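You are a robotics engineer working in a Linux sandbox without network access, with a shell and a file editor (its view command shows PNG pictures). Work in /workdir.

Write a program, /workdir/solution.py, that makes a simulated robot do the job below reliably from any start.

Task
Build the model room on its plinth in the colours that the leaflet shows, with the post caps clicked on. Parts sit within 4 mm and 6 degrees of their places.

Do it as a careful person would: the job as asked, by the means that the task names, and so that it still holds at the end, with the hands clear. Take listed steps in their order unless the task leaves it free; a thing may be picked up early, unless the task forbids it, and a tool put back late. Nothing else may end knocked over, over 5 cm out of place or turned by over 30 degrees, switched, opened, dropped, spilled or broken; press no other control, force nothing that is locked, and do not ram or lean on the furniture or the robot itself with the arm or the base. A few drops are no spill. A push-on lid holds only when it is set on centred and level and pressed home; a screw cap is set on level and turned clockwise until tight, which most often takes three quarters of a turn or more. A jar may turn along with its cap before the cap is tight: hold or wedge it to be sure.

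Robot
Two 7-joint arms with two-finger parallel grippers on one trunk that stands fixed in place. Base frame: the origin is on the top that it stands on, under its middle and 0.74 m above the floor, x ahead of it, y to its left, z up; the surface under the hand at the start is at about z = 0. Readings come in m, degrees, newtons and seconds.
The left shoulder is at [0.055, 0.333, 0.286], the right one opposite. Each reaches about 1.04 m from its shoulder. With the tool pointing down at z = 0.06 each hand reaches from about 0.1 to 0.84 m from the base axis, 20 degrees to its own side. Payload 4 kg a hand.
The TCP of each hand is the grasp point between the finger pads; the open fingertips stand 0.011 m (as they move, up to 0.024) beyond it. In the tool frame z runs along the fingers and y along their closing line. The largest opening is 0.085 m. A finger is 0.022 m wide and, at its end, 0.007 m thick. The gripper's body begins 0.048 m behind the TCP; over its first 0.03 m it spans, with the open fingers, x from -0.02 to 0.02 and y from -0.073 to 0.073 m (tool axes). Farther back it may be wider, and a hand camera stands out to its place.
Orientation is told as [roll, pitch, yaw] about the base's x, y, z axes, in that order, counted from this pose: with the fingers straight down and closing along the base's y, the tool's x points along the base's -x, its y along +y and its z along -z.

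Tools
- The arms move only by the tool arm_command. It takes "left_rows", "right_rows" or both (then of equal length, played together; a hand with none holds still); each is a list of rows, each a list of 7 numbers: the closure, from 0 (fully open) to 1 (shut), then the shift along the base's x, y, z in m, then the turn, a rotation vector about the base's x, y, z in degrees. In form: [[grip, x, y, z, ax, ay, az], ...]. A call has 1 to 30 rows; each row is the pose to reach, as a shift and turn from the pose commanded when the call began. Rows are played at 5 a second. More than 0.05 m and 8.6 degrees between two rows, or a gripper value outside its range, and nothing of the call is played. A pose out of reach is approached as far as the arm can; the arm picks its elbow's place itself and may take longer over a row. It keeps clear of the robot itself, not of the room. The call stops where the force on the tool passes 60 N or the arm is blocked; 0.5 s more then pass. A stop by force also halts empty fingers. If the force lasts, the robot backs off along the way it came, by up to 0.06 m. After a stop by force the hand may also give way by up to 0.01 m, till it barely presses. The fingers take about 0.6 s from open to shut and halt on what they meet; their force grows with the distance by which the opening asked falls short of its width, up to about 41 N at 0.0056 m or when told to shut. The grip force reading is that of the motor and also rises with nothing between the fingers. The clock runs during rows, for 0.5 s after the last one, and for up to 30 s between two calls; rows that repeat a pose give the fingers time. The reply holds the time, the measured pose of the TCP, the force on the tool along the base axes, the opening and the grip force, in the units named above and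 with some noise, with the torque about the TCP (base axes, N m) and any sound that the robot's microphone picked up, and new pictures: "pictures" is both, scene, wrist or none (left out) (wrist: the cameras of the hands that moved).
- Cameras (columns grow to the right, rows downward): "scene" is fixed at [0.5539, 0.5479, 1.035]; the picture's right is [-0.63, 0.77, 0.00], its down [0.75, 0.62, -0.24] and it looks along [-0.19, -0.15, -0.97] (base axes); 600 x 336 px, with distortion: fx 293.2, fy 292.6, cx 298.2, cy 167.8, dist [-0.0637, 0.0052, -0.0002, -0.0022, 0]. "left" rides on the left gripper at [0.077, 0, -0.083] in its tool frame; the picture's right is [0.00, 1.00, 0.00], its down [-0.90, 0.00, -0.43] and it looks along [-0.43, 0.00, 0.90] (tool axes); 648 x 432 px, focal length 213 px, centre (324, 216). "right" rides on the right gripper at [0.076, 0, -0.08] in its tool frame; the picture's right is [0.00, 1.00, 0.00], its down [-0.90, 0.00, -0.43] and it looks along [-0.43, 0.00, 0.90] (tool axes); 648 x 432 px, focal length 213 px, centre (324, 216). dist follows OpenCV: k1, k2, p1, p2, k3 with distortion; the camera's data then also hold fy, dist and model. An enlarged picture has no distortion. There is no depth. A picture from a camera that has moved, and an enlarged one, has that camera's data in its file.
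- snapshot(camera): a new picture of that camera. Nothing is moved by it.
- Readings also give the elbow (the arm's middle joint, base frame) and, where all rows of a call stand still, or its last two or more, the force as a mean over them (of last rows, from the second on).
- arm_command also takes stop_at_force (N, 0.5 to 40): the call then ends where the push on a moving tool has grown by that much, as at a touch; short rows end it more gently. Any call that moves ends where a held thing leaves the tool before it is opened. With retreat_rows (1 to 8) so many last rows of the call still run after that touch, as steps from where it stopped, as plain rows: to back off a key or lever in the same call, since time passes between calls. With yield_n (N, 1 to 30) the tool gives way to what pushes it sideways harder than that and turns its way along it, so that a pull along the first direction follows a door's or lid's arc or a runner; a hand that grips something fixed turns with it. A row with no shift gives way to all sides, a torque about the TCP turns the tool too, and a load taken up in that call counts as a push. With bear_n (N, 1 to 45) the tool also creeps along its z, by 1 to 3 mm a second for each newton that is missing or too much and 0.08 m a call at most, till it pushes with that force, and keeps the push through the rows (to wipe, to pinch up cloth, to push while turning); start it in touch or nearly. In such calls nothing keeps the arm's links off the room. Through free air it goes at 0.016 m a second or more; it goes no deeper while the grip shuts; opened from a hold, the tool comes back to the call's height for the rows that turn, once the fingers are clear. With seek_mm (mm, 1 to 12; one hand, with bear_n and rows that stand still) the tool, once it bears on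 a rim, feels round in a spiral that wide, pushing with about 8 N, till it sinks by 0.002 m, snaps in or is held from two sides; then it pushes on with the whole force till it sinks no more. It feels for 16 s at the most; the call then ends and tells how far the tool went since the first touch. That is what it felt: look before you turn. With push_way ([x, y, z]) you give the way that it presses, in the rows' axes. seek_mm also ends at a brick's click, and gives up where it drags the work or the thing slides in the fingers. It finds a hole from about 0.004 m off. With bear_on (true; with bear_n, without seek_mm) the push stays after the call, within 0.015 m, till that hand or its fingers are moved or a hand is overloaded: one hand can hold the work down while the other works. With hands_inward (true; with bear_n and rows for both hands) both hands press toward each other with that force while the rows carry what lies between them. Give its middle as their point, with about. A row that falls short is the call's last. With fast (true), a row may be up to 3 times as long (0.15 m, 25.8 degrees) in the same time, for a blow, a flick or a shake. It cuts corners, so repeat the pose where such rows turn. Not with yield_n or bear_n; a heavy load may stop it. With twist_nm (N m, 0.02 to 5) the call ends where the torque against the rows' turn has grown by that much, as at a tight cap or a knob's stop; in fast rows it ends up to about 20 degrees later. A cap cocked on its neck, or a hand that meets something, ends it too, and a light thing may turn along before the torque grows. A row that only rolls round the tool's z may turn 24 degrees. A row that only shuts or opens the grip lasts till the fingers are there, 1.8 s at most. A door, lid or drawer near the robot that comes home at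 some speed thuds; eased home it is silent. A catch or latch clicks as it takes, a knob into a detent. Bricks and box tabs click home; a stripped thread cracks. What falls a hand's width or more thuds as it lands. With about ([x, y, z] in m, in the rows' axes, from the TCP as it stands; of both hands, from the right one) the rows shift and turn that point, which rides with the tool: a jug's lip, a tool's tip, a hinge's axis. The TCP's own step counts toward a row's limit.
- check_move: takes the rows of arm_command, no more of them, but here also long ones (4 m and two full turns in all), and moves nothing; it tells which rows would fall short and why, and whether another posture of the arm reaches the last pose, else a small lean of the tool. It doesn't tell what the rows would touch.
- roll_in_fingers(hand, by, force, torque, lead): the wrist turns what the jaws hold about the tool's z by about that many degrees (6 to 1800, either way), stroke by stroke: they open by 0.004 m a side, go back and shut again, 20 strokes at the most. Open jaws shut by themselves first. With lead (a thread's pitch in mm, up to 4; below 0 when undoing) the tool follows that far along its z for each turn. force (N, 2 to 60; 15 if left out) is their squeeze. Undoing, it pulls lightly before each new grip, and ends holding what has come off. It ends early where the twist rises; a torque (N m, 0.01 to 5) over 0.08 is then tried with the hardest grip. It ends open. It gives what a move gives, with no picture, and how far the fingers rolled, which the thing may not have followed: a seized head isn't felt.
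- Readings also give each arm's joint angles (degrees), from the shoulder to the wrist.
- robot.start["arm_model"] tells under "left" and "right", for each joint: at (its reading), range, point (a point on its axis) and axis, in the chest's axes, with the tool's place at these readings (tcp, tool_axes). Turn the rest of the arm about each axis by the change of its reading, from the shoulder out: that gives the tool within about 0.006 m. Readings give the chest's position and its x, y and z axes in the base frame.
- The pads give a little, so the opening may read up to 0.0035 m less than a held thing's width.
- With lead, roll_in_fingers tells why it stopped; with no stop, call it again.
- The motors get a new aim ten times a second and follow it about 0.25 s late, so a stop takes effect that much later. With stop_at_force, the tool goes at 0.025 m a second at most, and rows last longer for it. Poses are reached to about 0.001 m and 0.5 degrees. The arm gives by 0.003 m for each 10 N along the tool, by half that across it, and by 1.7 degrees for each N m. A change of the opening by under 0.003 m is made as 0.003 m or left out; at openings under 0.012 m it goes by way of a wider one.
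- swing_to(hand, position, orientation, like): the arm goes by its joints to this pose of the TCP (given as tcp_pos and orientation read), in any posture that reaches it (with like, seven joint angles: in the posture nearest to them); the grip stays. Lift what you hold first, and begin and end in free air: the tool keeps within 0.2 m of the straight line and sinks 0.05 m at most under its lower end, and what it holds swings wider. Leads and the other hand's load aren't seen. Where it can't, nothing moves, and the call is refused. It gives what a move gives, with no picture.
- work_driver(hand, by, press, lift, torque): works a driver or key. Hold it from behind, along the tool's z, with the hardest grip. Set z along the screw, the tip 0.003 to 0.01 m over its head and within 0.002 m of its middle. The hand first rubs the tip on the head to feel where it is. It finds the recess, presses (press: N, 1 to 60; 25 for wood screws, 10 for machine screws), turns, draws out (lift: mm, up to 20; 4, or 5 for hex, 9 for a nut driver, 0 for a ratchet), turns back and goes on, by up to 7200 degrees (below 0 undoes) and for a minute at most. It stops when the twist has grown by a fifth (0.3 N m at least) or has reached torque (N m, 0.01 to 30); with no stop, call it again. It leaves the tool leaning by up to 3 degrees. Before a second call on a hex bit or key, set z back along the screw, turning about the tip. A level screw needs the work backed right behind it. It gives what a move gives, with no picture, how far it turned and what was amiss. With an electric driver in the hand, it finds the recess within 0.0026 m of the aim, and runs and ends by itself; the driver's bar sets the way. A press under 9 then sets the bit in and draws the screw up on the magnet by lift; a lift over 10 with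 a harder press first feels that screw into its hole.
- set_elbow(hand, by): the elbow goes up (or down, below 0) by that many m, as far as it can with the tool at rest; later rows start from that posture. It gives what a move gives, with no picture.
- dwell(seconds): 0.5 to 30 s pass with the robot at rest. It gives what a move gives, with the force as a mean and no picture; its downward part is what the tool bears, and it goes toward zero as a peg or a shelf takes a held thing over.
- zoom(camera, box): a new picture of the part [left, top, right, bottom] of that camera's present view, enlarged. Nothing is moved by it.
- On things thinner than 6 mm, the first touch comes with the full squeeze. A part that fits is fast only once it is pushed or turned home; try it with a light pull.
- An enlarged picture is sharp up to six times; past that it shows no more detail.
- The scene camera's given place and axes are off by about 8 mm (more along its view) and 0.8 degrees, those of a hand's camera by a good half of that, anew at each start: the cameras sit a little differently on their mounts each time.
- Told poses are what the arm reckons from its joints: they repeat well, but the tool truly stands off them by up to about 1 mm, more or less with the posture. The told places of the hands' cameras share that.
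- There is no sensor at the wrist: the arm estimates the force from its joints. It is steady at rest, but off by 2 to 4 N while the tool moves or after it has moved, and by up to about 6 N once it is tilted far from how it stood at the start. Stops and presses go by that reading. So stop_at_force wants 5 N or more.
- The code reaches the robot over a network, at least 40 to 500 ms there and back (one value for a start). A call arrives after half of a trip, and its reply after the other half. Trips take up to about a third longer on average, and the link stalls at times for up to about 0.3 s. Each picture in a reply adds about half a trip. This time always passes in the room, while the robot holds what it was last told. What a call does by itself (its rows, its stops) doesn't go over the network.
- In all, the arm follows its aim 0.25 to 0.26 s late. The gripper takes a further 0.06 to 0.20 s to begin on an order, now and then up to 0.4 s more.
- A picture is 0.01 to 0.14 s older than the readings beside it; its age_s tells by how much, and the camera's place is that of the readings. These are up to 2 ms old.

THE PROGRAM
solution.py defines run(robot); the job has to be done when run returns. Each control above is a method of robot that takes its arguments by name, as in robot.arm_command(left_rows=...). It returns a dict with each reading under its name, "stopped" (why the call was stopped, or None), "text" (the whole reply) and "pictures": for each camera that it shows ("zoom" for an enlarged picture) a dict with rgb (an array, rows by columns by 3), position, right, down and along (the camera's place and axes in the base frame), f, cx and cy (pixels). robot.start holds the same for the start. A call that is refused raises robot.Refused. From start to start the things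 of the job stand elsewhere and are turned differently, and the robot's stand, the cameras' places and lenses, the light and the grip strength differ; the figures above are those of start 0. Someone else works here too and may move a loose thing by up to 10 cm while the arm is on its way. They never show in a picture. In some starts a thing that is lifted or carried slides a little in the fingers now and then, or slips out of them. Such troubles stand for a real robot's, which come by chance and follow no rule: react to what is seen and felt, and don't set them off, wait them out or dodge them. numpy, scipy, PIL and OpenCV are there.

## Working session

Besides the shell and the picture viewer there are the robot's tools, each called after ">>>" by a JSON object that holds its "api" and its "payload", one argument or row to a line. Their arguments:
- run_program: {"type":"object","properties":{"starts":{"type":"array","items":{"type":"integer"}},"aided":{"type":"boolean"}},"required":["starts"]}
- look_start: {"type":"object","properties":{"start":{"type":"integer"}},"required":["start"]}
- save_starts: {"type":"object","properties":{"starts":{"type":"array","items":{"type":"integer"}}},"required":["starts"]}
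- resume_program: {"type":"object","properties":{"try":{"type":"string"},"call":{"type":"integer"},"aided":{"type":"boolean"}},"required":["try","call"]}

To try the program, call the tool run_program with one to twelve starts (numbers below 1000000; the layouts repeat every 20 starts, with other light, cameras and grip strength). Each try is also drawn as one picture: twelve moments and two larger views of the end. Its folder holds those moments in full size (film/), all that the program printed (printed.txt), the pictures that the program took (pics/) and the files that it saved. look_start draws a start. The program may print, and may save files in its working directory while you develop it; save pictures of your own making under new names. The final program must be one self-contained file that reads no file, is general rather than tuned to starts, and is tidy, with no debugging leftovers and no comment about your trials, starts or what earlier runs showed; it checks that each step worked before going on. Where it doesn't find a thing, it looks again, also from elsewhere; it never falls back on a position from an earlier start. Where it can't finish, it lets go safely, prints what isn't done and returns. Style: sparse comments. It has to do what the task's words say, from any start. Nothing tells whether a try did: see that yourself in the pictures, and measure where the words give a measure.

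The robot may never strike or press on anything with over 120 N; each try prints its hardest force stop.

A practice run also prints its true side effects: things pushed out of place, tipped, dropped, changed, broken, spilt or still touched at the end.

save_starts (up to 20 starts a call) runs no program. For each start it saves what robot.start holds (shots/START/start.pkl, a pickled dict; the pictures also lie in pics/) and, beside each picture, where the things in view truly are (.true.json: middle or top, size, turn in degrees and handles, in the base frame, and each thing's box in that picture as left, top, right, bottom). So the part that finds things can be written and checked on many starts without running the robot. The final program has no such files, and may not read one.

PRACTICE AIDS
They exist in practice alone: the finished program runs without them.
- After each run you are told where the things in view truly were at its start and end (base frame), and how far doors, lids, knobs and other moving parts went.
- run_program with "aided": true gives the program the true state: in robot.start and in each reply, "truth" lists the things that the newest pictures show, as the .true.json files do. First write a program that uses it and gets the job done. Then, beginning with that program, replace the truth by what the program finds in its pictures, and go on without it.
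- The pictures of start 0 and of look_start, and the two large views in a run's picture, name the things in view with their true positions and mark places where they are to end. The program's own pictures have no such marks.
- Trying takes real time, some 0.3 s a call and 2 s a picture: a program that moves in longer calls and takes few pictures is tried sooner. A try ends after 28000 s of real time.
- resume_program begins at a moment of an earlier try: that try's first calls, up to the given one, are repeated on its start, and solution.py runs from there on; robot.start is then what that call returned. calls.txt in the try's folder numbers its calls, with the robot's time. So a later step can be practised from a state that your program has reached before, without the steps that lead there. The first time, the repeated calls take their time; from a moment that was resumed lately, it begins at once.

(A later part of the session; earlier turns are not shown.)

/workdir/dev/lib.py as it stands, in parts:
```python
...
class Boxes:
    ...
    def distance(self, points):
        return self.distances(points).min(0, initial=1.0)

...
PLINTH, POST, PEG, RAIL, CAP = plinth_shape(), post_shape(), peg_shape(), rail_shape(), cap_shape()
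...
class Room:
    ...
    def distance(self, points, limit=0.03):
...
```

```bash
cd /workdir && cat dev/src/p4* dev/debug.py dev/build.py dev/sm.sh
```

```text
# ---------------------------------------------------------------- the arms

class Link:
    """The robot with its latest readings."""

    def __init__(self, robot):
        self.robot, self.now, self.clicks = robot, dict(robot.start), 0

    def call(self, tool, **arguments):
        try:
            reply = getattr(self.robot, tool)(**arguments)
        except self.robot.Refused as refusal:
            raise Trouble(f'{tool} was refused: {refusal}') from refusal
        if 'left_tcp_pos' in reply:
            self.now = reply
        self.clicks += any(sound in str(reply.get('heard')) for sound in ('snap', 'click'))
        return reply


def split_pose(R):
    """Tool axes as a lean (a rotation vector) and a yaw."""
    lean = swing(-Z, R[:, 2])
    return rotvec(lean), heading(lean.T @ R @ DOWN @ X)


def join_pose(lean, yaw):
    return turn(lean, np.linalg.norm(lean)) @ tool_down(yaw)


class Arm:
    def __init__(self, link, side):
        self.link, self.side, self.mirror = link, side, 1 if side == 'left' else -1
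        start = link.robot.start
        model = start['arm_model'][side]
        joints = np.array(model['point']) + start['chest position']
        self.shoulder = np.array([*joints[0, :2], joints[1, 2]])
        self.upper, self.fore = np.linalg.norm(joints[3] - joints[1]), np.linalg.norm(joints[5] - joints[3])
        self.wrist = np.linalg.norm(np.array(model['tcp']) - model['point'][5])
        self.aim, self.settled = self.pose, 1
        self.opening, self.holding = WIDE_OPEN, False
        self.camera = Camera(start['pictures'][side], self.pose)
        self.rigid = wrist_boxes() + CAMERA_HOUSING.at(self.camera.mount)
        self.rigid_skin = self.rigid.skin(14 * MM)
        self.skins = {}

    def reading(self, name):
        return np.array(self.link.now[f'{self.side}_{name}'], float)

    @property
    def pose(self):
        R = Rotation.from_euler('xyz', self.reading('orientation'), degrees=True).as_matrix()
        return frame(self.reading('tcp_pos'), R @ DOWN)

    @property
    def width(self):
        return float(self.reading('grip_width'))

    def front(self):
        """The fingers and the palm as they stand."""
        return (finger_boxes(self.width) + palm_boxes(self.width)).at(self.pose)

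    def skin(self, opening):
        """Points on the fingers, and on the rest of the hand."""
        key = round(opening / MM)
        if key not in self.skins:
            self.skins[key] = (finger_boxes(key * MM).skin(4.5 * MM),
                               np.vstack([palm_boxes(key * MM).skin(10 * MM), self.rigid_skin]))
        return self.skins[key]

    def radius(self, p):
        return np.linalg.norm((p - self.shoulder)[:2])

    def azimuth(self, p):
        return heading(p - self.shoulder)

    def posture(self, T):
        """With the elbow up: the bend of the elbow and wrist, the last joint's angle and the elbow's place."""
        tool = T[:3, 2]
        reach = T[:3, 3] - self.wrist * tool - self.shoulder
        d = np.linalg.norm(reach)
        bend = np.degrees(np.arccos(np.clip((d * d - self.upper ** 2 - self.fore ** 2) / (2 * self.upper * self.fore), -1, 1)))
        rise = np.arccos(np.clip((d * d + self.upper ** 2 - self.fore ** 2) / (2 * d * self.upper), -1, 1))
        hinge = unit(np.cross(Z, reach))
        elbow = self.upper * (np.cos(rise) * reach + np.sin(rise) * np.cross(reach, hinge)) / d
        forearm = unit(reach - elbow)
        axis = unit(np.cross(forearm, tool) + 0.25 * hinge)
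        roll = np.degrees(np.arctan2(-axis @ T[:3, 0], -axis @ T[:3, 1]))
        return bend, angle(forearm, tool), roll, self.shoulder + elbow

    def ease(self, T):
        """Degrees left to the nearest joint limit; below 0 the pose is out of reach."""
        bend, flex, roll, _ = self.posture(T)
        return min(2 * (141.5 - bend), bend - 18, 112 - flex, 163 - abs(roll))

    def rows(self, poses):
        closure = 1.0 if self.holding else 1 - self.opening / WIDE_OPEN
        return [[float(v) for v in (closure, *(T[:3, 3] - self.aim[:3, 3]), *rotvec(T[:3, :3] @ self.aim[:3, :3].T))]
                for T in poses]

    def line(self, goals, step=0.04):
        return [T for a, b in zip([self.aim, *goals], goals) for T in steps(a, b, step)]

    def play(self, poses, **options):
        """Plays the poses; False where the arm was stopped."""
        while poses:
            count = 30
            for i, T in enumerate(poses[:30]):
                if gap(self.aim, T)[1] > 165:
                    count = i
                    break
            batch, poses, begun = poses[:count], poses[count:], self.aim
            reply = self.link.call('arm_command', **{f'{self.side}_rows': self.rows(batch)}, pictures='none', **options)
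            self.track(reply, begun, batch, 'bear_n' in options)
            if self.holding and (self.width < 3 * MM or 'left the tool' in str(reply['stopped'])):
                self.holding, self.opening = False, self.width
                raise Dropped('the part slipped out of the fingers')
            if reply['stopped']:
                return False
        return True

    def track(self, reply, begun, batch, pressing):
        """Keeps an estimate of the commanded pose, which the rows count from."""
        pose = self.pose
        if "row's line" in str(reply['stopped']):
            along = [blend(a, b, t) for a, b in zip([begun] + batch, batch) for t in np.linspace(0, 1, 21)]
            self.aim, self.settled = min(along, key=lambda T: np.linalg.norm(T[:3, 3] - pose[:3, 3])), 1
        elif reply['stopped'] or pressing or np.any(np.greater(gap(pose, batch[-1]), (4 * MM, 2))):
            self.aim, self.settled = pose, 0
        elif np.linalg.norm(self.reading('wrist_force')) > 5.5:
            self.aim = batch[-1]
        else:
            self.settled += 1
            self.aim = blend(batch[-1], pose, max(0.25, 1 / self.settled))

    def move(self, *goals, step=0.04, **options):
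        return self.play(self.line(goals, step), **options)

    def reach(self, *goals, step=0.04, **options):
        """Moves and makes sure that the hand got there."""
        if not self.move(*goals, step=step, **options) or np.any(np.greater(gap(self.pose, goals[-1]), (5 * MM, 3))):
            raise Trouble(f'the {self.side} hand did not get where it was sent')

    def feel(self, goal, force, step=0.004):
        """Moves slowly; False where it meets something first."""
        return self.move(goal, step=step, stop_at_force=force)

    def touch(self, goal):
        """Goes on to the goal; True where it comes to bear on something first. A stop may be false, so it is tested."""
        way = unit(goal[:3, 3] - self.aim[:3, 3])
        for _ in range(5):
            self.feel(goal, 7)
            stopped = self.pose
            if (goal - stopped)[:3, 3] @ way < 2 * MM:
                return False
            self.move(shifted(self.aim, 2 * MM * way))
            if (self.pose - stopped)[:3, 3] @ way < 1.2 * MM:
                break
        return True

    def sink(self, goals):
        """Goes down by way of the goals; False once the hand lags, which shows a touch sooner than the force does."""
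        lag = 0.0
        for i, goal in enumerate(goals):
            height, asked = self.pose[2, 3], self.aim[2, 3] - goal[2, 3]
            free = self.feel(goal, 9)
            lag += (i > 0) * (asked - height + self.pose[2, 3])
            if not free or lag > 1.3 * MM:
                return False
        return True

    def seek(self):
        self.play([self.aim] * 2, bear_n=12, seek_mm=3, push_way=[0, 0, -1])

    def tip(self):
        return apply(self.pose, fingertip(self.width) * Z)

    def press(self, force, over):
        """Pushes down from a touch, up to that force or a click, with the fingertips kept over a point.

        The arm gives sideways under load, so each step steers it back. Returns how high the fingertips stood at the end.
        """
        start, clicks = shifted(self.aim, (over - self.tip()) * (1, 1, 0)), self.link.clicks
        for _ in range(24):
            aside = np.clip(0.7 * (over - self.tip()), -MM, MM) + self.aim[:3, 3] - start[:3, 3]
            goal = shifted(start, np.r_[np.clip(aside[:2], -8 * MM, 8 * MM), self.aim[2, 3] - start[2, 3] - 2.5 * MM])
            if not self.play([goal]):
                break
            self.aim = goal
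            if self.link.clicks > clicks or self.reading('wrist_force')[2] > force:
                break
        height = self.tip()[2]
        self.move(start, shifted(start, 0.025 * Z), step=0.008)
        return height

    def open(self, opening):
        if self.holding or abs(opening - self.opening) > 2 * MM:
            self.opening, self.holding = min(opening, WIDE_OPEN), False
            self.play([self.aim])

    def grip(self):
        self.opening = 0.0
        self.play([self.aim])
        self.holding = self.width > 3 * MM
        return self.width

    def route(self, start, goal, winding):
        """A straight way that keeps off the arm's own column and the trunk, with the yaw wound the given way."""
        (lean0, yaw0), (lean1, yaw1) = split_pose(start[:3, :3]), split_pose(goal[:3, :3])
        twist = wrap(yaw1 - yaw0)
        twist -= winding * 360 * np.sign(twist)
        n = int(np.ceil(max(gap(start, goal)[0] / 0.036, np.hypot(twist, np.linalg.norm(lean1 - lean0)) / 7.6, 1)))
        poses = []
        for t in np.arange(1, n + 1) / n:
            p = start[:3, 3] + t * (goal[:3, 3] - start[:3, 3])
            for axis, radius in ((self.shoulder, 0.27), (np.zeros(3), 0.15)):
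                p = kept_off(p, axis, min(apart(start, axis), apart(goal, axis), radius))
            poses.append(frame(p, join_pose(lean0 + t * (lean1 - lean0), yaw0 + t * twist)))
        return poses

    def winding(self, start, goal):
        """0 or 1: the way round that keeps the last joint off its stop."""
        joint = self.reading('joint angles')[6] * self.mirror
        first = self.posture(start)[2]
        if abs(first) > 120 and abs(joint) > 100 and gap(start, self.aim)[1] < 30 and first * joint < 0:
            first -= 360 * np.sign(first)
        ends = []
        for winding in (0, 1):
            rolls = [first] + [self.posture(T)[2] for T in self.route(start, goal, winding)[::-3][::-1]]
            ends.append(abs(np.unwrap(rolls, period=360)[-1]))
        return int(ends[1] < ends[0])

    def twisted(self):
        """Near its own column the arm may drift into a posture that runs the first joint against its stop."""
        joints = self.reading('joint angles')
        return abs(joints[0]) > 150 or (joints[1] < -20 and abs(joints[0] * self.mirror + self.azimuth(self.aim[:3, 3])) > 90)

    def untwist(self):
        """Swings back to the usual posture, high up and with the upper arm upright, where the hand hardly has to move."""
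        self.move(shifted(self.aim, max(0.0, 0.35 - self.aim[2, 3]) * Z))
        for out in (np.clip(self.azimuth(self.aim[:3, 3]), -15, 15), 35 * self.mirror):
            wrist = self.shoulder + 0.305 * bearing(out) + 0.375 * Z
            goal = frame(wrist + self.wrist * self.aim[:3, 2], self.aim[:3, :3])
            roll = self.posture(goal)[2]
            goal = turned(goal, turn(Z, roll - np.clip(roll, -120, 120)), wrist)
            self.move(*self.route(self.aim, goal, self.winding(self.aim, goal)))
            bend, flex, roll, _ = self.posture(goal)
            with contextlib.suppress(Trouble):
                self.link.call('swing_to', hand=self.side, position=goal[:3, 3].tolist(),
                               orientation=Rotation.from_matrix(goal[:3, :3] @ DOWN).as_euler('xyz', degrees=True).tolist(),
                               like=np.array([-out * self.mirror, 0, 0, bend, 0, flex, roll * self.mirror]).tolist())
                self.aim, self.settled = self.pose, 0
                return

    def raise_elbow(self):
        low = self.posture(self.pose)[3][2] - self.reading('elbow')[2]
        if low > 0.05:
            self.link.call('set_elbow', hand=self.side, by=float(low))
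            self.settled = 0
import time as _time, traceback as _tb, pickle as _pk
_log, _moves = open('log.txt', 'w'), open('moves.txt', 'w')
_S = dict(n=0, truth=[], job=None, depth=0)
_NAMES = {'model plinth': PLINTH, 'grooved post': POST, 'green dado panel': GREEN, 'blue dado panel': BLUE, 'dado rail': RAIL,
          'yellow window wall': YELLOW, 'pink clock wall': PINK, 'post cap': CAP, 'grey window wall': GREY}
def _say(*a):
    print(f"[{_S['n']}]" + ' ' * _S['depth'], *a, file=_log, flush=True)
def _v(p, k=1e3, d=1):
    return '(' + ','.join(f'{x * k:.{d}f}' for x in np.ravel(p)) + ')'
def _true(shape, p):
    ts = [t for t in _S['truth'] if _NAMES.get(t['name']) is shape]
    if not ts: return ''
    off = np.array([0, 0, .005 if shape is POST else -.011 if shape is PLINTH else 0])
    t = min(ts, key=lambda t: np.linalg.norm(t['centre'] + off - p))
    return f" true{_v(t['centre'] + off, d=0)}y{t['yaw']:.0f}t{t['tilt']}"
def _fit(f):
    return (f"{f.shape.kind[:4]}/{f.shape.colour[:3]} q{f.quality:.2f} s{f.score:.2f} n{f.count} {_v(f.pose[:3, 3])}"
            f"y{heading(f.pose[:3, 0]):.1f}t{angle(f.pose[:3, 2], Z):.1f}" + _true(f.shape, f.pose[:3, 3]))
def _short(t):
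    t = str(t or '')
    return 'TOUCH' if 'as much as was asked' in t else t.split('): ')[-1][:70]
_call = Link.call
def _logged_call(self, tool, **k):
    _S['n'] += 1
    r = _call(self, tool, **k)
    if r.get('truth'): _S['truth'] = r['truth']
    if 'left_tcp_pos' in r:
        side = 'right' if 'right_rows' in k or k.get('hand') == 'right' else 'left'
        extra = {a: b for a, b in k.items() if not a.endswith('rows') and a not in ('pictures', 'push_way')}
        line = (tool[:3], side[0], ' '.join(f'{a[:4]}={b}' for a, b in extra.items()), _v(r[side + '_tcp_pos']), 'F', _v(r[side + '_wrist_force'], 1), 'w', r[side + '_grip_width'],
                _short(r['stopped']), r.get('heard') or '')
        joints = _v(r[side + '_joint angles'], 1, 0)
        print(f"[{_S['n']}]", *line, 'J' + joints, file=_moves, flush=True)
        if r.get('heard') or (r['stopped'] and _short(r['stopped']) != 'TOUCH'):
            _say(' >', *line)
    return r
Link.call = _logged_call
def _wrap(cls, name, before=None, after=None):
    old = getattr(cls, name)
    def new(self, *a, **k):
        if before: _say(name, before(self, *a, **k))
        _S['depth'] += 1
        try:
            r = old(self, *a, **k)
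        except Trouble as e:
            if not getattr(e, 'told', 0): _say('!!', name, repr(e)); e.told = 1
            raise
        finally:
            _S['depth'] -= 1
        if after: _say(name, '->', after(self, r, *a, **k))
        return r
    setattr(cls, name, new)
_init = View.__init__
def _view_init(self, *a, **k):
    _init(self, *a, **k); self.n = _S['n']
View.__init__ = _view_init
def _draw(tag, views, fits, screens=None):
    for v in views:
        im = v.rgb[..., ::-1].copy()
        for sh, pose in fits:
            _, _, px, _, _, ends = visible_edges(sh, pose, v, screens or Boxes())
            for p, e in zip(px, ends):
                cv2.circle(im, tuple(int(x * 16) for x in p), 14, (0, 0, 255) if e else (255, 128, 0), -1, cv2.LINE_AA, 4)
        cv2.imwrite(f'o{v.n:04d}_{tag}.jpg', im)
_circle = Bench.circle
def _kept_circle(self, *a, **k):
    _S['views'] = _circle(self, *a, **k); return _S['views']
Bench.circle = _kept_circle
def _after_inspect(self, r, place, *a):
    _draw('insp', _S['views'], [(t.shape, t.pose) for t in self.loose])
    return ''.join('\n       ' + _fit(t) for t in self.loose if np.linalg.norm((t.pose[:3, 3] - place)[:2]) < .09)
def _after_hold(self, fit, views, height=None):
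    _draw('hold', views, [(fit.shape, fit.pose), (PLINTH, self.plinth)])
    return _fit(fit) + ' hold' + _v(self.held[1][:3, 3]) + _v(rotvec(self.held[1][:3, :3] @ DOWN), 1)
_look = Bench.look
_meta = []
def _logged_look(self, points=None, arm=None):
    v = _look(self, points, arm); arm = arm or self.arm
    _meta.append(dict(n=_S['n'], side=arm.side, tool=arm.pose, width=arm.width, truth=_S['truth'], error=arm.camera.error.copy(), balance=arm.camera.balance,
                      plinth=self.plinth, built=list(self.built), held=self.held and (PARTS.index(self.held[0]), self.held[1])))
    return v
Bench.look = _logged_look
def _after_find(s, pose, name, shape, target, views):
    _draw('chk', views, [(shape, s.plinth @ (target if pose is None else pose))])
    return ('NONE' if pose is None else 'off' + _v((pose - target)[:3, 3]) + f't{angle(pose[:3, 2], Z):.1f}') + ' seat' + _v((s.plinth @ target)[:3, 3]) + _true(shape, (s.plinth @ target)[:3, 3])
def _held_true(s):
    return _true(s.held[0], (s.arm.pose @ s.held[1])[:3, 3]) if s.held else ''
_wrap(Bench, 'set_up', None, lambda s, r: f"{s.arm.side} plinth{_v(s.plinth[:3, 3])}y{heading(s.plinth[:3, 0]):.1f}{_true(PLINTH, s.plinth[:3, 3])} cam{_v(twist(s.arm.camera.error)[:3])}{_v(twist(s.arm.camera.error)[3:], 57.3, 2)}")
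_wrap(Bench, 'sweep', None, lambda s, r, *a: ' '.join(f"{f.shape.kind[:4]}/{f.shape.colour[:2]}{f.quality:.2f}{_v(f.pose[:2, 3], d=0)}" for f in s.leads))
_wrap(Arm, 'untwist', lambda s: f"{s.side} {s.reading('joint angles')}", lambda s, r: s.reading('joint angles'))
_wrap(Bench, 'inspect', None, _after_inspect)
_wrap(Bench, 'find_plinth', lambda s: '', lambda s, r: _v(s.plinth[:3, 3]) + _true(PLINTH, s.plinth[:3, 3]))
_wrap(Builder, 'pick', lambda s, t, pose, g, o, *a: f"{_fit(t) if hasattr(t, 'quality') else _v(pose[:3, 3]) + _true(t.shape, pose[:3, 3])} grip{_v(g.tool[:3, 3], d=0)} pitch{angle(g.tool[:3, 2], -Z):.0f} cost{g.cost:.1f} open{o * 1e3:.0f}", lambda s, r, *a: f'w{s.arm.width}')
_wrap(Builder, 'drag', lambda s, T, shift, f: f'{_v(T[:3, 3])} pitch{angle(T[:3, 2], -Z):.0f} by{_v(shift)}')
for _n in ('hand_over', 'take_back', 'set_down'):
    _wrap(Builder, _n, lambda s, *a: '', lambda s, *a: f'w{s.arm.width} {s.helper.width}')
_wrap(Builder, 'put_aside', lambda s, a: a.side, lambda s, r, a: _v(s.lost))
def _score(s, r):
    ts = _S['truth']; pl = [t for t in ts if t['name'] == 'model plinth']
    if not pl: return ''
    P = frame(np.array(pl[0]['centre']) - (0, 0, .011), turn(Z, pl[0]['yaw'])); out = []
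    for name, sh, T in STEPS:
        p = apply(P, T[:3, 3]) - (sh is POST) * .005 * Z
        c = [t for t in ts if _NAMES.get(t['name']) is sh]
        t = min(c, key=lambda t: np.linalg.norm(t['centre'] - p)) if c else None
        out.append(f"{np.linalg.norm(t['centre'] - p) * 1e3:.1f}/{t['tilt']}" if t else '?')
    return f"SCORE t={s.link.now['time']:.0f} " + ' '.join(out)
_wrap(Builder, 'check', lambda s: '===========', _score)
_plan = Builder.plan_grip
def _logged_plan(self, thing, *a):
    r = _plan(self, thing, *a)
    P = lambda t: (PARTS.index(t.shape), t.pose)
    _pk.dump(dict(thing=P(thing), loose=[P(t) for t in self.loose if t is not thing], trays=self.trays, stands=vars(self.stands), other=vars(self.other_hand), plinth=self.plinth,
                  built=list(self.built), tops=self.tops, shunned=self.shunned, side=self.arm.side), open(f"plan{_S['n']}.pkl", 'wb')) if not r or r[0] > 8 else 0
    return r
Builder.plan_grip = _logged_plan
_wrap(Builder, 'measure_hold', None, _after_hold)
_wrap(Builder, 'measure_pegs', None, lambda s, r, names, *a: ' '.join(_v(s.tops[n][:2]) for n in names))
for _n in ('plant', 'slide_in', 'set_on'):
    _wrap(Builder, _n, None, lambda s, r, target, flip, *a: f'{r} tcp{_v(s.arm.pose[:3, 3])} seat{_v(s.tool_poses(target, flip)[0][:3, 3])} {a}' + _held_true(s))
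_wrap(Builder, 'find_in_place', None, _after_find)
_wrap(Builder, 'press_home', None, lambda s, r, sh, target, pose: f'{r * 1e3:.1f} clicks{s.link.clicks}' + _true(sh, (s.plinth @ target)[:3, 3]))
_wrap(Builder, 'do', lambda s, name, *a: f"=========== {name} t={s.link.now['time']:.0f} cpu={_time.process_time():.0f}")
_run = run
def run(robot):
    _S['truth'] = robot.start.get('truth') or []
    try:
        _run(robot)
    except Exception:
        _say(_tb.format_exc()[-1500:]); print('failed')
    _pk.dump(_meta, open('meta.pkl', 'wb'))
import sys,glob
src=''.join(open(f).read() for f in sorted(glob.glob('/workdir/dev/src/p*.py')))
open('/workdir/dev/lib.py','w').write(src)
for a in sys.argv[1:]: src+='\n\n'+open(f'/workdir/dev/{a}.py').read()
open('/workdir/solution.py','w').write(src)
compile(src,'solution.py','exec'); print(len(src.split('\n')),'lines')
#!/bin/bash
# sm.sh RUNPREFIX : troubles and scores
for d in /workdir/runs/$1*; do echo "## $(basename $d) calls $(wc -l < $d/calls.txt) insp $(grep -c 'inspect ->' $d/log.txt) sweeps $(grep -c 'sweep ->' $d/log.txt) minhold $(grep -o 'measure_hold -> [a-z]*/[a-z]* q[0-9.]*' $d/log.txt | awk '{k=substr($3,1,4); q=substr($4,2); if(!(k in m)||q<m[k])m[k]=q} END{for(k in m)printf "%s%s ",k,m[k]}')"
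grep -h "!!\|SCORE\|-> False\|NONE\|Error\|put_aside ->\|set_down ->\|hand_over ->\|\] *drag" $d/log.txt | cut -c1-${2:-150}; done
```

```bash
cd /workdir && python3 - <<'E'
import numpy as np
m=np.reshape([],(-1,3)); places=np.zeros((5,3))
print(np.linalg.norm((m[:,None]-places)[...,:2],axis=2).min(1).shape)
import sys; sys.path.insert(0,'dev')
from lib import *
print(PLINTH.boxes.distance(m).shape)
E
python3 dev/build.py debug; cp solution.py dev/sol_030.py
```

```text
(0,)
(0,)
2190 lines
```

>>> {"api": "run_program", "payload": {
  "starts": [61,50,53,56,49,51,52,54,55,57,58,59],
  "aided": true
}}

```text
start 61: the program ran to its end; ended at 810 s after 360 calls; force stops 0; side effects: none; picture: runs/030_start61/film.png
truly, at the start (base frame, m): model plinth middle [0.246, 0.408, 0.011], turned -180.0 degrees; grooved post middle [0.17, 0.214, 0.085], turned -90.0 degrees; grooved post middle [0.17, 0.16, 0.085], turned -90.0 degrees; grooved post middle [0.17, 0.106, 0.085], turned -90.0 degrees; green dado panel middle [0.031, 0.638, 0.029], turned -86.0 degrees; blue dado panel middle [-0.013, 0.635, 0.029], turned -86.0 degrees; dado rail middle [0.055, 0.16, 0.015], turned -90.0 degrees; dado rail middle [0.01, 0.16, 0.015], turned -90.0 degrees; yellow window wall middle [0.162, 0.647, 0.042], turned -86.0 degrees; pink clock wall middle [0.075, 0.641, 0.042], turned -86.0 degrees; post cap middle [0.11, 0.216, 0.017], turned -90.0 degrees; post cap middle [0.126, 0.15, 0.017], turned -70.0 degrees; folded teal t-shirt middle [0.33, 0.025, 0.031], turned -89.0 degrees; teal t-shirt middle [0.383, 0.599, 0.032], its own corners (two of the hem, then the upper outer ends) [[0.304, 0.595, 0.001], [0.376, 0.603, 0.001], [0.432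, 0.501, 0.001], [0.328, 0.676, 0.001]], the middle of its top edge [0.467, 0.577, 0.005], 20% lying open; folded teal t-shirt middle [0.34, 0.029, 0.01], turned -91.0 degrees; leaflet middle [0.647, 0.355, 0.133], turned -92.0 degrees
truly, at the end (base frame, m): model plinth middle [0.36, 0.378, 0.011], turned 178.0 degrees; grooved post middle [0.429, 0.303, 0.08], turned 87.0 degrees; grooved post middle [0.435, 0.447, 0.08], turned -92.0 degrees; grooved post middle [0.285, 0.309, 0.08], turned -2.0 degrees; green dado panel middle [0.357, 0.306, 0.043], turned 178.0 degrees; blue dado panel middle [0.432, 0.375, 0.043], turned 87.0 degrees; dado rail middle [0.055, 0.16, 0.015], turned -90.0 degrees; dado rail middle [0.01, 0.16, 0.015], turned -90.0 degrees; yellow window wall middle [0.162, 0.647, 0.042], turned -86.0 degrees; pink clock wall middle [0.075, 0.641, 0.042], turned -86.0 degrees; post cap middle [0.11, 0.216, 0.017], turned -90.0 degrees; post cap middle [0.126, 0.15, 0.017], turned -70.0 degrees; post cap middle [0.096, 0.072, 0.013], turned 15.0 degrees; roller frame middle [0.362, -0.39, 0.093], turned 0.0 degrees; roller sleeve middle [0.325, -0.175, 0.051], turned -90.0 degrees; flanged roller hub middle [0.305, -0.29, 0.009], turned -90.0 degrees
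green dado panel: the part slipped out of the fingers
left dado rail: the hand has no room to take the rail
left dado rail: the hand has no room to take the rail
left dado rail: the hand has no room to take the rail
left dado rail: the hand has no room to take the rail
left dado rail: the hand has no room to take the rail
left dado rail: the hand has no room to take the rail
left dado rail: the hand has no room to take the rail
left dado rail: the hand has no room to take the rail
left dado rail: the hand has no room to take the rail
left dado rail: the hand has no room to take the rail
left dado rail: the hand has no room to take the rail
left dado rail: the hand has no room to take the rail
Not done: left dado rail, right dado rail, pink clock wall, yellow window wall, post cap 1, post cap 2, post cap 3

start 50: the program ran to its end; ended at 948 s after 490 calls; force stops 1, the hardest at 60 N; side effects: none; picture: runs/030_start50/film.png
truly, at the start (base frame, m): model plinth middle [0.394, -0.337, 0.011], turned -18.0 degrees; grooved post middle [0.38, -0.164, 0.085], turned 90.0 degrees; grooved post middle [0.38, -0.11, 0.085], turned 90.0 degrees; grooved post middle [0.38, -0.056, 0.085], turned 90.0 degrees; green dado panel middle [0.514, -0.578, 0.029], turned 101.0 degrees; blue dado panel middle [0.557, -0.57, 0.029], turned 101.0 degrees; dado rail middle [0.495, -0.11, 0.015], turned 90.0 degrees; dado rail middle [0.54, -0.11, 0.015], turned 90.0 degrees; yellow window wall middle [0.385, -0.602, 0.042], turned 101.0 degrees; pink clock wall middle [0.471, -0.586, 0.042], turned 101.0 degrees; post cap middle [0.422, -0.169, 0.017], turned 162.0 degrees; post cap middle [0.455, -0.113, 0.017], turned -31.0 degrees; post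 cap middle [0.425, -0.054, 0.017], turned -50.0 degrees; grey window wall middle [0.428, -0.594, 0.042], turned 101.0 degrees; wall panel rack middle [0.471, -0.586, 0.01], turned 101.0 degrees; post rack middle [0.455, -0.11, 0.014], turned 90.0 degrees
truly, at the end (base frame, m): model plinth middle [0.394, -0.333, 0.011], turned -16.0 degrees; grooved post middle [0.305, -0.382, 0.08], turned -106.0 degrees; grooved post middle [0.483, -0.284, 0.08], turned 74.0 degrees; grooved post middle [0.345, -0.244, 0.08], turned -106.0 degrees; green dado panel middle [0.414, -0.265, 0.043], turned 164.0 degrees; blue dado panel middle [0.325, -0.313, 0.043], turned -106.0 degrees; dado rail middle [0.414, -0.265, 0.071], turned -16.0 degrees; dado rail middle [0.325, -0.313, 0.071], turned -106.0 degrees; yellow window wall middle [0.414, -0.264, 0.112], turned 164.0 degrees; pink clock wall middle [0.325, -0.313, 0.112], turned -106.0 degrees; post cap middle [0.345, -0.244, 0.157], turned 146.0 degrees; post cap middle [0.483, -0.284, 0.157], turned -76.0 degrees; post cap middle [0.305, -0.382, 0.157], turned 24.0 degrees; roller cage middle [0.315, 0.27, 0.024], turned 90.0 degrees; roller sleeve middle [0.225, 0.225, 0.051], turned 90.0 degrees; grey window wall middle [0.428, -0.594, 0.042], turned 101.0 degrees
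The model room is built.

start 53: the program ran to its end; ended at 910 s after 478 calls; force stops 0; side effects: none; picture: runs/030_start53/film.png
truly, at the start (base frame, m): model plinth middle [0.342, 0.341, 0.011], turned 88.0 degrees; grooved post middle [0.28, 0.536, 0.085], turned 90.0 degrees; grooved post middle [0.28, 0.59, 0.085], turned 90.0 degrees; grooved post middle [0.28, 0.644, 0.085], turned 90.0 degrees; green dado panel middle [0.39, 0.107, 0.029], turned 90.0 degrees; blue dado panel middle [0.434, 0.107, 0.029], turned 90.0 degrees; dado rail middle [0.395, 0.497, 0.007], turned 180.0 degrees; dado rail middle [0.479, 0.673, 0.006], turned 85.0 degrees; yellow window wall middle [0.258, 0.106, 0.042], turned 90.0 degrees; pink clock wall middle [0.346, 0.107, 0.042], turned 90.0 degrees; post cap middle [0.34, 0.534, 0.017], turned 90.0 degrees; post cap middle [0.473, 0.567, 0.009], turned 137.0 degrees; post cap middle [0.34, 0.646, 0.017], turned 90.0 degrees; grey window wall middle [0.302, 0.107, 0.042], turned 90.0 degrees; wall panel rack middle [0.346, 0.107, 0.01], turned 90.0 degrees; pump barrel middle [0.19, -0.1, 0.048], turned 90.0 degrees
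truly, at the end (base frame, m): model plinth middle [0.38, 0.342, 0.011], turned 88.0 degrees; grooved post middle [0.45, 0.268, 0.08], turned 88.0 degrees; grooved post middle [0.306, 0.272, 0.08], turned 89.0 degrees; grooved post middle [0.31, 0.416, 0.08], turned -92.0 degrees; green dado panel middle [0.308, 0.345, 0.043], turned 88.0 degrees; blue dado panel middle [0.378, 0.27, 0.043], turned 178.0 degrees; dado rail middle [0.308, 0.344, 0.071], turned -92.0 degrees; dado rail middle [0.378, 0.27, 0.071], turned -1.0 degrees; yellow window wall middle [0.308, 0.344, 0.112], turned -92.0 degrees; pink clock wall middle [0.378, 0.271, 0.112], turned 178.0 degrees; post cap middle [0.31, 0.416, 0.157], turned -152.0 degrees; post cap middle [0.45, 0.268, 0.157], turned -14.0 degrees; post cap middle [0.306, 0.272, 0.157], turned -16.0 degrees; dose collar middle [0.23, -0.255, 0.007], turned 90.0 degrees; grey window wall middle [0.301, 0.107, 0.042], turned 90.0 degrees; plunger knob middle [0.227, -0.18, 0.013], turned 90.0 degrees
The model room is built.

start 56: the program ran to its end; ended at 1025 s after 523 calls; force stops 0; side effects: none; picture: runs/030_start56/film.png
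truly, at the start (base frame, m): model plinth middle [0.29, 0.358, 0.011], turned -177.0 degrees; grooved post middle [0.28, 0.536, 0.085], turned 90.0 degrees; grooved post middle [0.28, 0.59, 0.085], turned 90.0 degrees; grooved post middle [0.28, 0.644, 0.085], turned 90.0 degrees; green dado panel middle [0.396, 0.062, 0.029], turned 86.0 degrees; blue dado panel middle [0.44, 0.059, 0.029], turned 86.0 degrees; dado rail middle [0.395, 0.59, 0.015], turned 90.0 degrees; dado rail middle [0.48, 0.616, 0.006], turned 97.0 degrees; yellow window wall middle [0.265, 0.07, 0.042], turned 86.0 degrees; pink clock wall middle [0.353, 0.065, 0.042], turned 86.0 degrees; post cap middle [0.366, 0.479, 0.01], turned 9.0 degrees; post cap middle [0.338, 0.556, 0.017], turned 94.0 degrees; post cap middle [0.47, 0.506, 0.013], turned 4.0 degrees; grey window wall middle [0.309, 0.068, 0.042], turned 86.0 degrees; wall panel rack middle [0.353, 0.065, 0.01], turned 86.0 degrees; pump barrel middle [0.19, -0.1, 0.048], turned 90.0 degrees
truly, at the end (base frame, m): model plinth middle [0.34, 0.333, 0.011], turned -178.0 degrees; grooved post middle [0.414, 0.263, 0.08], turned 92.0 degrees; grooved post middle [0.271, 0.258, 0.08], turned 2.0 degrees; grooved post middle [0.41, 0.407, 0.08], turned 2.0 degrees; green dado panel middle [0.343, 0.26, 0.043], turned -178.0 degrees; blue dado panel middle [0.412, 0.335, 0.043], turned -88.0 degrees; dado rail middle [0.412, 0.335, 0.071], turned 92.0 degrees; dado rail middle [0.343, 0.261, 0.071], turned -178.0 degrees; yellow window wall middle [0.343, 0.26, 0.112], turned -178.0 degrees; pink clock wall middle [0.412, 0.335, 0.112], turned -88.0 degrees; post cap middle [0.414, 0.263, 0.157], turned 167.0 degrees; post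 cap middle [0.271, 0.258, 0.157], turned -69.0 degrees; post cap middle [0.41, 0.407, 0.157], turned 128.0 degrees; dose collar middle [0.23, -0.255, 0.007], turned 90.0 degrees; plunger knob middle [0.227, -0.18, 0.013], turned 90.0 degrees; barrel cap middle [0.16, -0.22, 0.009], turned 90.0 degrees
The model room is built.

start 49: the program ran to its end; ended at 960 s after 481 calls; force stops 0; side effects: none; picture: runs/030_start49/film.png
truly, at the start (base frame, m): model plinth middle [0.328, 0.334, 0.011], turned 167.0 degrees; grooved post middle [0.28, 0.536, 0.085], turned 90.0 degrees; grooved post middle [0.28, 0.59, 0.085], turned 90.0 degrees; grooved post middle [0.28, 0.644, 0.085], turned 90.0 degrees; green dado panel middle [0.405, 0.056, 0.029], turned 80.0 degrees; blue dado panel middle [0.449, 0.048, 0.029], turned 80.0 degrees; dado rail middle [0.395, 0.59, 0.015], turned 90.0 degrees; dado rail middle [0.44, 0.59, 0.015], turned 90.0 degrees; yellow window wall middle [0.275, 0.079, 0.042], turned 80.0 degrees; pink clock wall middle [0.362, 0.064, 0.042], turned 80.0 degrees; post cap middle [0.331, 0.716, 0.009], turned -48.0 degrees; post cap middle [0.389, 0.741, 0.009], turned -179.0 degrees; post cap middle [0.351, 0.625, 0.017], turned 14.0 degrees; grey window wall middle [0.319, 0.072, 0.042], turned 80.0 degrees; wall panel rack middle [0.362, 0.064, 0.01], turned 80.0 degrees; folded teal t-shirt middle [0.12, 0.725, 0.031], turned 91.0 degrees
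truly, at the end (base frame, m): model plinth middle [0.366, 0.324, 0.011], turned 167.0 degrees; grooved post middle [0.421, 0.238, 0.08], turned 77.0 degrees; grooved post middle [0.28, 0.27, 0.08], turned -13.0 degrees; grooved post middle [0.453, 0.378, 0.08], turned 167.0 degrees; green dado panel middle [0.351, 0.254, 0.043], turned 167.0 degrees; blue dado panel middle [0.436, 0.308, 0.043], turned -103.0 degrees; dado rail middle [0.35, 0.254, 0.071], turned -13.0 degrees; dado rail middle [0.437, 0.309, 0.071], turned -103.0 degrees; yellow window wall middle [0.351, 0.254, 0.112], turned 167.0 degrees; pink clock wall middle [0.437, 0.308, 0.112], turned -103.0 degrees; post cap middle [0.453, 0.378, 0.157], turned 89.0 degrees; post cap middle [0.28, 0.27, 0.157], turned 78.0 degrees; post cap middle [0.421, 0.238, 0.157], turned 76.0 degrees; dose collar middle [0.23, -0.255, 0.007], turned 90.0 degrees; plunger knob middle [0.227, -0.18, 0.013], turned 90.0 degrees; grey window wall middle [0.319, 0.072, 0.042], turned 80.0 degrees
post cap 2: the cap is not where it was
The model room is built.

start 51: the program ran to its end; ended at 1023 s after 485 calls; force stops 0; side effects: none; picture: runs/030_start51/film.png
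truly, at the start (base frame, m): model plinth middle [0.396, 0.329, 0.011], turned -79.0 degrees; grooved post middle [0.28, 0.536, 0.085], turned 90.0 degrees; grooved post middle [0.28, 0.59, 0.085], turned 90.0 degrees; grooved post middle [0.28, 0.644, 0.085], turned 90.0 degrees; green dado panel middle [0.377, 0.072, 0.029], turned 86.0 degrees; blue dado panel middle [0.421, 0.069, 0.029], turned 86.0 degrees; dado rail middle [0.395, 0.59, 0.015], turned 90.0 degrees; dado rail middle [0.478, 0.523, 0.006], turned -94.0 degrees; yellow window wall middle [0.245, 0.081, 0.042], turned 86.0 degrees; pink clock wall middle [0.333, 0.075, 0.042], turned 86.0 degrees; post cap middle [0.237, 0.554, 0.011], turned 82.0 degrees; post cap middle [0.316, 0.593, 0.017], turned 90.0 degrees; post cap middle [0.35, 0.549, 0.017], turned 145.0 degrees; grey window wall middle [0.289, 0.078, 0.042], turned 86.0 degrees; wall panel rack middle [0.333, 0.075, 0.01], turned 86.0 degrees; pump barrel middle [0.19, -0.1, 0.048], turned 90.0 degrees
truly, at the end (base frame, m): model plinth middle [0.396, 0.329, 0.011], turned -79.0 degrees; grooved post middle [0.312, 0.386, 0.08], turned -79.0 degrees; grooved post middle [0.481, 0.272, 0.08], turned 101.0 degrees; grooved post middle [0.454, 0.413, 0.08], turned 11.0 degrees; green dado panel middle [0.467, 0.342, 0.043], turned 101.0 degrees; blue dado panel middle [0.383, 0.399, 0.043], turned -169.0 degrees; dado rail middle [0.467, 0.342, 0.071], turned 101.0 degrees; dado rail middle [0.383, 0.4, 0.071], turned -169.0 degrees; yellow window wall middle [0.467, 0.342, 0.112], turned 101.0 degrees; pink clock wall middle [0.383, 0.4, 0.112], turned -169.0 degrees; post cap middle [0.312, 0.386, 0.157], turned 92.0 degrees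; post cap middle [0.481, 0.272, 0.157], turned -169.0 degrees; post cap middle [0.454, 0.413, 0.157], turned -88.0 degrees; dose collar middle [0.23, -0.255, 0.007], turned 90.0 degrees; plunger knob middle [0.227, -0.18, 0.013], turned 90.0 degrees; grey window wall middle [0.29, 0.078, 0.042], turned 86.0 degrees
The model room is built.

start 52: the program ran to its end; ended at 961 s after 466 calls; force stops 0; side effects: none; picture: runs/030_start52/film.png
truly, at the start (base frame, m): model plinth middle [0.33, 0.376, 0.011], turned 90.0 degrees; grooved post middle [0.28, 0.536, 0.085], turned 90.0 degrees; grooved post middle [0.28, 0.59, 0.085], turned 90.0 degrees; grooved post middle [0.28, 0.644, 0.085], turned 90.0 degrees; green dado panel middle [0.362, 0.08, 0.029], turned 58.0 degrees; blue dado panel middle [0.399, 0.056, 0.029], turned 58.0 degrees; dado rail middle [0.395, 0.59, 0.015], turned 90.0 degrees; dado rail middle [0.458, 0.514, 0.015], turned 83.0 degrees; yellow window wall middle [0.249, 0.149, 0.042], turned 58.0 degrees; pink clock wall middle [0.324, 0.103, 0.042], turned 58.0 degrees; post cap middle [0.34, 0.534, 0.017], turned 90.0 degrees; post cap middle [0.34, 0.59, 0.017], turned 90.0 degrees; post cap middle [0.237, 0.57, 0.009], turned 110.0 degrees; grey window wall middle [0.287, 0.126, 0.042], turned 58.0 degrees; post rack middle [0.355, 0.59, 0.014], turned 90.0 degrees; wall panel rack middle [0.324, 0.103, 0.01], turned 58.0 degrees
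truly, at the end (base frame, m): model plinth middle [0.378, 0.315, 0.011], turned 88.0 degrees; grooved post middle [0.31, 0.39, 0.08], turned -2.0 degrees; grooved post middle [0.447, 0.24, 0.08], turned 178.0 degrees; grooved post middle [0.304, 0.246, 0.08], turned 87.0 degrees; green dado panel middle [0.307, 0.318, 0.043], turned 88.0 degrees; blue dado panel middle [0.375, 0.243, 0.043], turned 178.0 degrees; dado rail middle [0.307, 0.318, 0.071], turned 88.0 degrees; dado rail middle [0.376, 0.242, 0.071], turned -2.0 degrees; yellow window wall middle [0.307, 0.318, 0.112], turned -92.0 degrees; pink clock wall middle [0.375, 0.243, 0.112], turned 178.0 degrees; post cap middle [0.304, 0.246, 0.157], turned -62.0 degrees; post cap middle [0.31, 0.39, 0.157], turned -17.0 degrees; post cap middle [0.447, 0.24, 0.157], turned -71.0 degrees; dose collar middle [0.23, -0.255, 0.007], turned 90.0 degrees; grey window wall middle [0.287, 0.126, 0.042], turned 58.0 degrees; plunger knob middle [0.227, -0.18, 0.013], turned 90.0 degrees
The model room is built.

start 54: the program ran to its end; ended at 1042 s after 482 calls; force stops 0; side effects: none; picture: runs/030_start54/film.png
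truly, at the start (base frame, m): model plinth middle [0.397, 0.373, 0.011], turned 86.0 degrees; grooved post middle [0.28, 0.536, 0.085], turned 90.0 degrees; grooved post middle [0.28, 0.59, 0.085], turned 90.0 degrees; grooved post middle [0.28, 0.644, 0.085], turned 90.0 degrees; green dado panel middle [0.372, 0.101, 0.029], turned 82.0 degrees; blue dado panel middle [0.416, 0.095, 0.029], turned 82.0 degrees; dado rail middle [0.395, 0.59, 0.015], turned 90.0 degrees; dado rail middle [0.44, 0.59, 0.015], turned 90.0 degrees; yellow window wall middle [0.241, 0.119, 0.042], turned 82.0 degrees; pink clock wall middle [0.328, 0.107, 0.042], turned 82.0 degrees; post cap middle [0.353, 0.655, 0.017], turned -64.0 degrees; post cap middle [0.24, 0.526, 0.013], turned -97.0 degrees; post cap middle [0.359, 0.587, 0.017], turned 161.0 degrees; grey window wall middle [0.285, 0.113, 0.042], turned 82.0 degrees; wall panel rack middle [0.328, 0.107, 0.01], turned 82.0 degrees; pump barrel middle [0.19, -0.1, 0.048], turned 90.0 degrees
truly, at the end (base frame, m): model plinth middle [0.397, 0.373, 0.011], turned 86.0 degrees; grooved post middle [0.464, 0.297, 0.08], turned 86.0 degrees; grooved post middle [0.321, 0.306, 0.08], turned 86.0 degrees; grooved post middle [0.33, 0.45, 0.08], turned 176.0 degrees; green dado panel middle [0.326, 0.379, 0.043], turned 86.0 degrees; blue dado panel middle [0.393, 0.302, 0.043], turned 176.0 degrees; dado rail middle [0.326, 0.378, 0.071], turned 86.0 degrees; dado rail middle [0.393, 0.302, 0.071], turned -4.0 degrees; yellow window wall middle [0.326, 0.378, 0.112], turned -94.0 degrees; pink clock wall middle [0.392, 0.302, 0.112], turned 176.0 degrees; post cap middle [0.321, 0.306, 0.157], turned -113.0 degrees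; post cap middle [0.464, 0.297, 0.157], turned 75.0 degrees; post cap middle [0.33, 0.45, 0.157], turned 22.0 degrees; dose collar middle [0.23, -0.255, 0.007], turned 90.0 degrees; grey window wall middle [0.285, 0.113, 0.042], turned 82.0 degrees; plunger knob middle [0.227, -0.18, 0.013], turned 90.0 degrees
post cap 3: the cap could not be lined up
The model room is built.

start 55: the program ran to its end; ended at 1027 s after 507 calls; force stops 0; side effects: none; picture: runs/030_start55/film.png
truly, at the start (base frame, m): model plinth middle [0.263, 0.347, 0.011], turned 11.0 degrees; grooved post middle [0.28, 0.536, 0.085], turned 90.0 degrees; grooved post middle [0.28, 0.59, 0.085], turned 90.0 degrees; grooved post middle [0.28, 0.644, 0.085], turned 90.0 degrees; green dado panel middle [0.367, 0.103, 0.029], turned 72.0 degrees; blue dado panel middle [0.409, 0.089, 0.029], turned 72.0 degrees; dado rail middle [0.395, 0.59, 0.015], turned 90.0 degrees; dado rail middle [0.44, 0.59, 0.015], turned 90.0 degrees; yellow window wall middle [0.242, 0.143, 0.042], turned 72.0 degrees; pink clock wall middle [0.325, 0.116, 0.042], turned 72.0 degrees; post cap middle [0.34, 0.534, 0.017], turned 90.0 degrees; post cap middle [0.34, 0.59, 0.017], turned 90.0 degrees; post cap middle [0.271, 0.497, 0.009], turned 93.0 degrees; post rack middle [0.355, 0.59, 0.014], turned 90.0 degrees; grey window wall middle [0.284, 0.13, 0.042], turned 72.0 degrees; wall panel rack middle [0.325, 0.116, 0.01], turned 72.0 degrees
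truly, at the end (base frame, m): model plinth middle [0.379, 0.328, 0.011], turned 9.0 degrees; grooved post middle [0.297, 0.389, 0.08], turned -172.0 degrees; grooved post middle [0.44, 0.41, 0.08], turned 99.0 degrees; grooved post middle [0.319, 0.246, 0.08], turned 98.0 degrees; green dado panel middle [0.369, 0.4, 0.043], turned 8.0 degrees; blue dado panel middle [0.308, 0.318, 0.043], turned -81.0 degrees; dado rail middle [0.308, 0.318, 0.071], turned -82.0 degrees; dado rail middle [0.369, 0.399, 0.071], turned 8.0 degrees; yellow window wall middle [0.369, 0.4, 0.112], turned -171.0 degrees; pink clock wall middle [0.308, 0.318, 0.112], turned 99.0 degrees; post cap middle [0.297, 0.389, 0.157], turned -141.0 degrees; post cap middle [0.44, 0.41, 0.157], turned 84.0 degrees; post cap middle [0.319, 0.246, 0.157], turned -63.0 degrees; dose collar middle [0.23, -0.255, 0.007], turned 90.0 degrees; grey window wall middle [0.283, 0.13, 0.042], turned 72.0 degrees; plunger knob middle [0.227, -0.18, 0.013], turned 90.0 degrees
post cap 3: the cap is not where it was
The model room is built.

start 57: the program ran to its end; ended at 982 s after 497 calls; force stops 0; side effects: none; picture: runs/030_start57/film.png
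truly, at the start (base frame, m): model plinth middle [0.341, 0.36, 0.011], turned -155.0 degrees; grooved post middle [0.28, 0.536, 0.085], turned 90.0 degrees; grooved post middle [0.28, 0.59, 0.085], turned 90.0 degrees; grooved post middle [0.28, 0.644, 0.085], turned 90.0 degrees; green dado panel middle [0.406, 0.075, 0.029], turned 93.0 degrees; blue dado panel middle [0.45, 0.077, 0.029], turned 93.0 degrees; dado rail middle [0.395, 0.59, 0.015], turned 90.0 degrees; dado rail middle [0.44, 0.59, 0.015], turned 90.0 degrees; yellow window wall middle [0.274, 0.068, 0.042], turned 93.0 degrees; pink clock wall middle [0.362, 0.072, 0.042], turned 93.0 degrees; post cap middle [0.324, 0.546, 0.017], turned 32.0 degrees; post cap middle [0.358, 0.601, 0.017], turned -135.0 degrees; post cap middle [0.34, 0.646, 0.017], turned 90.0 degrees; grey window wall middle [0.318, 0.07, 0.042], turned 93.0 degrees; wall panel rack middle [0.362, 0.072, 0.01], turned 93.0 degrees; post rack middle [0.355, 0.59, 0.014], turned 90.0 degrees
truly, at the end (base frame, m): model plinth middle [0.341, 0.36, 0.011], turned -155.0 degrees; grooved post middle [0.307, 0.264, 0.08], turned 25.0 degrees; grooved post middle [0.376, 0.456, 0.08], turned -155.0 degrees; grooved post middle [0.437, 0.326, 0.08], turned -65.0 degrees; green dado panel middle [0.372, 0.295, 0.043], turned -155.0 degrees; blue dado panel middle [0.407, 0.39, 0.043], turned -65.0 degrees; dado rail middle [0.406, 0.391, 0.071], turned 115.0 degrees; dado rail middle [0.372, 0.295, 0.071], turned 25.0 degrees; yellow window wall middle [0.372, 0.295, 0.112], turned -155.0 degrees; pink clock wall middle [0.406, 0.391, 0.112], turned -65.0 degrees; post cap middle [0.437, 0.326, 0.157], turned -124.0 degrees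; post cap middle [0.376, 0.456, 0.157], turned 12.0 degrees; post cap middle [0.307, 0.264, 0.157], turned -35.0 degrees; dose collar middle [0.23, -0.255, 0.007], turned 90.0 degrees; plunger knob middle [0.227, -0.18, 0.013], turned 90.0 degrees; grey window wall middle [0.318, 0.07, 0.042], turned 93.0 degrees
The model room is built.

start 58: the program ran to its end; ended at 917 s after 469 calls; force stops 0; side effects: none; picture: runs/030_start58/film.png
truly, at the start (base frame, m): model plinth middle [0.231, 0.378, 0.011], turned 96.0 degrees; grooved post middle [0.28, 0.536, 0.085], turned 90.0 degrees; grooved post middle [0.28, 0.59, 0.085], turned 90.0 degrees; grooved post middle [0.28, 0.644, 0.085], turned 90.0 degrees; green dado panel middle [0.38, 0.076, 0.029], turned 64.0 degrees; blue dado panel middle [0.419, 0.057, 0.029], turned 64.0 degrees; dado rail middle [0.439, 0.496, 0.007], turned 3.0 degrees; dado rail middle [0.426, 0.675, 0.014], turned -148.0 degrees; yellow window wall middle [0.261, 0.134, 0.042], turned 64.0 degrees; pink clock wall middle [0.34, 0.095, 0.042], turned 64.0 degrees; post cap middle [0.236, 0.517, 0.009], turned -178.0 degrees; post cap middle [0.472, 0.536, 0.012], turned -2.0 degrees; post cap middle [0.34, 0.515, 0.017], turned -138.0 degrees; folded teal t-shirt middle [0.12, 0.725, 0.031], turned 91.0 degrees; roller sleeve middle [0.125, 0.925, 0.051], turned 90.0 degrees; grey window wall middle [0.301, 0.115, 0.042], turned 64.0 degrees
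truly, at the end (base frame, m): model plinth middle [0.373, 0.348, 0.011], turned 95.0 degrees; grooved post middle [0.308, 0.27, 0.08], turned -85.0 degrees; grooved post middle [0.295, 0.413, 0.08], turned 5.0 degrees; grooved post middle [0.451, 0.282, 0.08], turned 5.0 degrees; green dado panel middle [0.302, 0.342, 0.043], turned 95.0 degrees; blue dado panel middle [0.379, 0.276, 0.043], turned -175.0 degrees; dado rail middle [0.301, 0.341, 0.071], turned -85.0 degrees; dado rail middle [0.38, 0.276, 0.071], turned -175.0 degrees; yellow window wall middle [0.302, 0.342, 0.112], turned 95.0 degrees; pink clock wall middle [0.379, 0.276, 0.112], turned -175.0 degrees; post cap middle [0.451, 0.282, 0.157], turned 172.0 degrees; post cap middle [0.295, 0.413, 0.157], turned -86.0 degrees; post cap middle [0.308, 0.27, 0.157], turned -89.0 degrees; dose collar middle [0.23, -0.255, 0.007], turned 90.0 degrees; grey window wall middle [0.301, 0.115, 0.042], turned 64.0 degrees; plunger knob middle [0.227, -0.18, 0.013], turned 90.0 degrees
right dado rail: the rail is not where it was
The model room is built.

start 59: the program ran to its end; ended at 863 s after 453 calls; force stops 1, the hardest at 60 N; side effects: none; picture: runs/030_start59/film.png
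truly, at the start (base frame, m): model plinth middle [0.317, 0.354, 0.011], turned -83.0 degrees; grooved post middle [0.287, 0.544, 0.085], turned 85.0 degrees; grooved post middle [0.292, 0.598, 0.085], turned 85.0 degrees; grooved post middle [0.297, 0.651, 0.085], turned 85.0 degrees; green dado panel middle [0.382, 0.115, 0.029], turned 93.0 degrees; blue dado panel middle [0.426, 0.117, 0.029], turned 93.0 degrees; dado rail middle [0.407, 0.587, 0.015], turned 85.0 degrees; dado rail middle [0.467, 0.673, 0.014], turned 77.0 degrees; yellow window wall middle [0.25, 0.108, 0.042], turned 93.0 degrees; pink clock wall middle [0.338, 0.113, 0.042], turned 93.0 degrees; post cap middle [0.371, 0.582, 0.017], turned 98.0 degrees; post cap middle [0.24, 0.546, 0.009], turned 117.0 degrees; post cap middle [0.362, 0.52, 0.017], turned 54.0 degrees; grey window wall middle [0.294, 0.11, 0.042], turned 93.0 degrees; post rack middle [0.367, 0.591, 0.014], turned 85.0 degrees; wall panel rack middle [0.338, 0.113, 0.01], turned 93.0 degrees
truly, at the end (base frame, m): model plinth middle [0.398, 0.304, 0.011], turned -85.0 degrees; grooved post middle [0.464, 0.382, 0.08], turned 96.0 degrees; grooved post middle [0.32, 0.369, 0.08], turned 95.0 degrees; grooved post middle [0.477, 0.238, 0.08], turned 95.0 degrees; green dado panel middle [0.47, 0.31, 0.043], turned -85.0 degrees; blue dado panel middle [0.392, 0.375, 0.043], turned -175.0 degrees; dado rail middle [0.471, 0.309, 0.071], turned 95.0 degrees; dado rail middle [0.392, 0.375, 0.071], turned 5.0 degrees; yellow window wall middle [0.471, 0.311, 0.112], turned 95.0 degrees; pink clock wall middle [0.392, 0.376, 0.112], turned -175.0 degrees; post cap middle [0.477, 0.238, 0.157], turned -31.0 degrees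; post cap middle [0.32, 0.369, 0.157], turned 121.0 degrees; post cap middle [0.464, 0.382, 0.157], turned -91.0 degrees; dose collar middle [0.23, -0.255, 0.007], turned 90.0 degrees; grey window wall middle [0.294, 0.11, 0.042], turned 93.0 degrees; plunger knob middle [0.227, -0.18, 0.013], turned 90.0 degrees
The model room is built.
```

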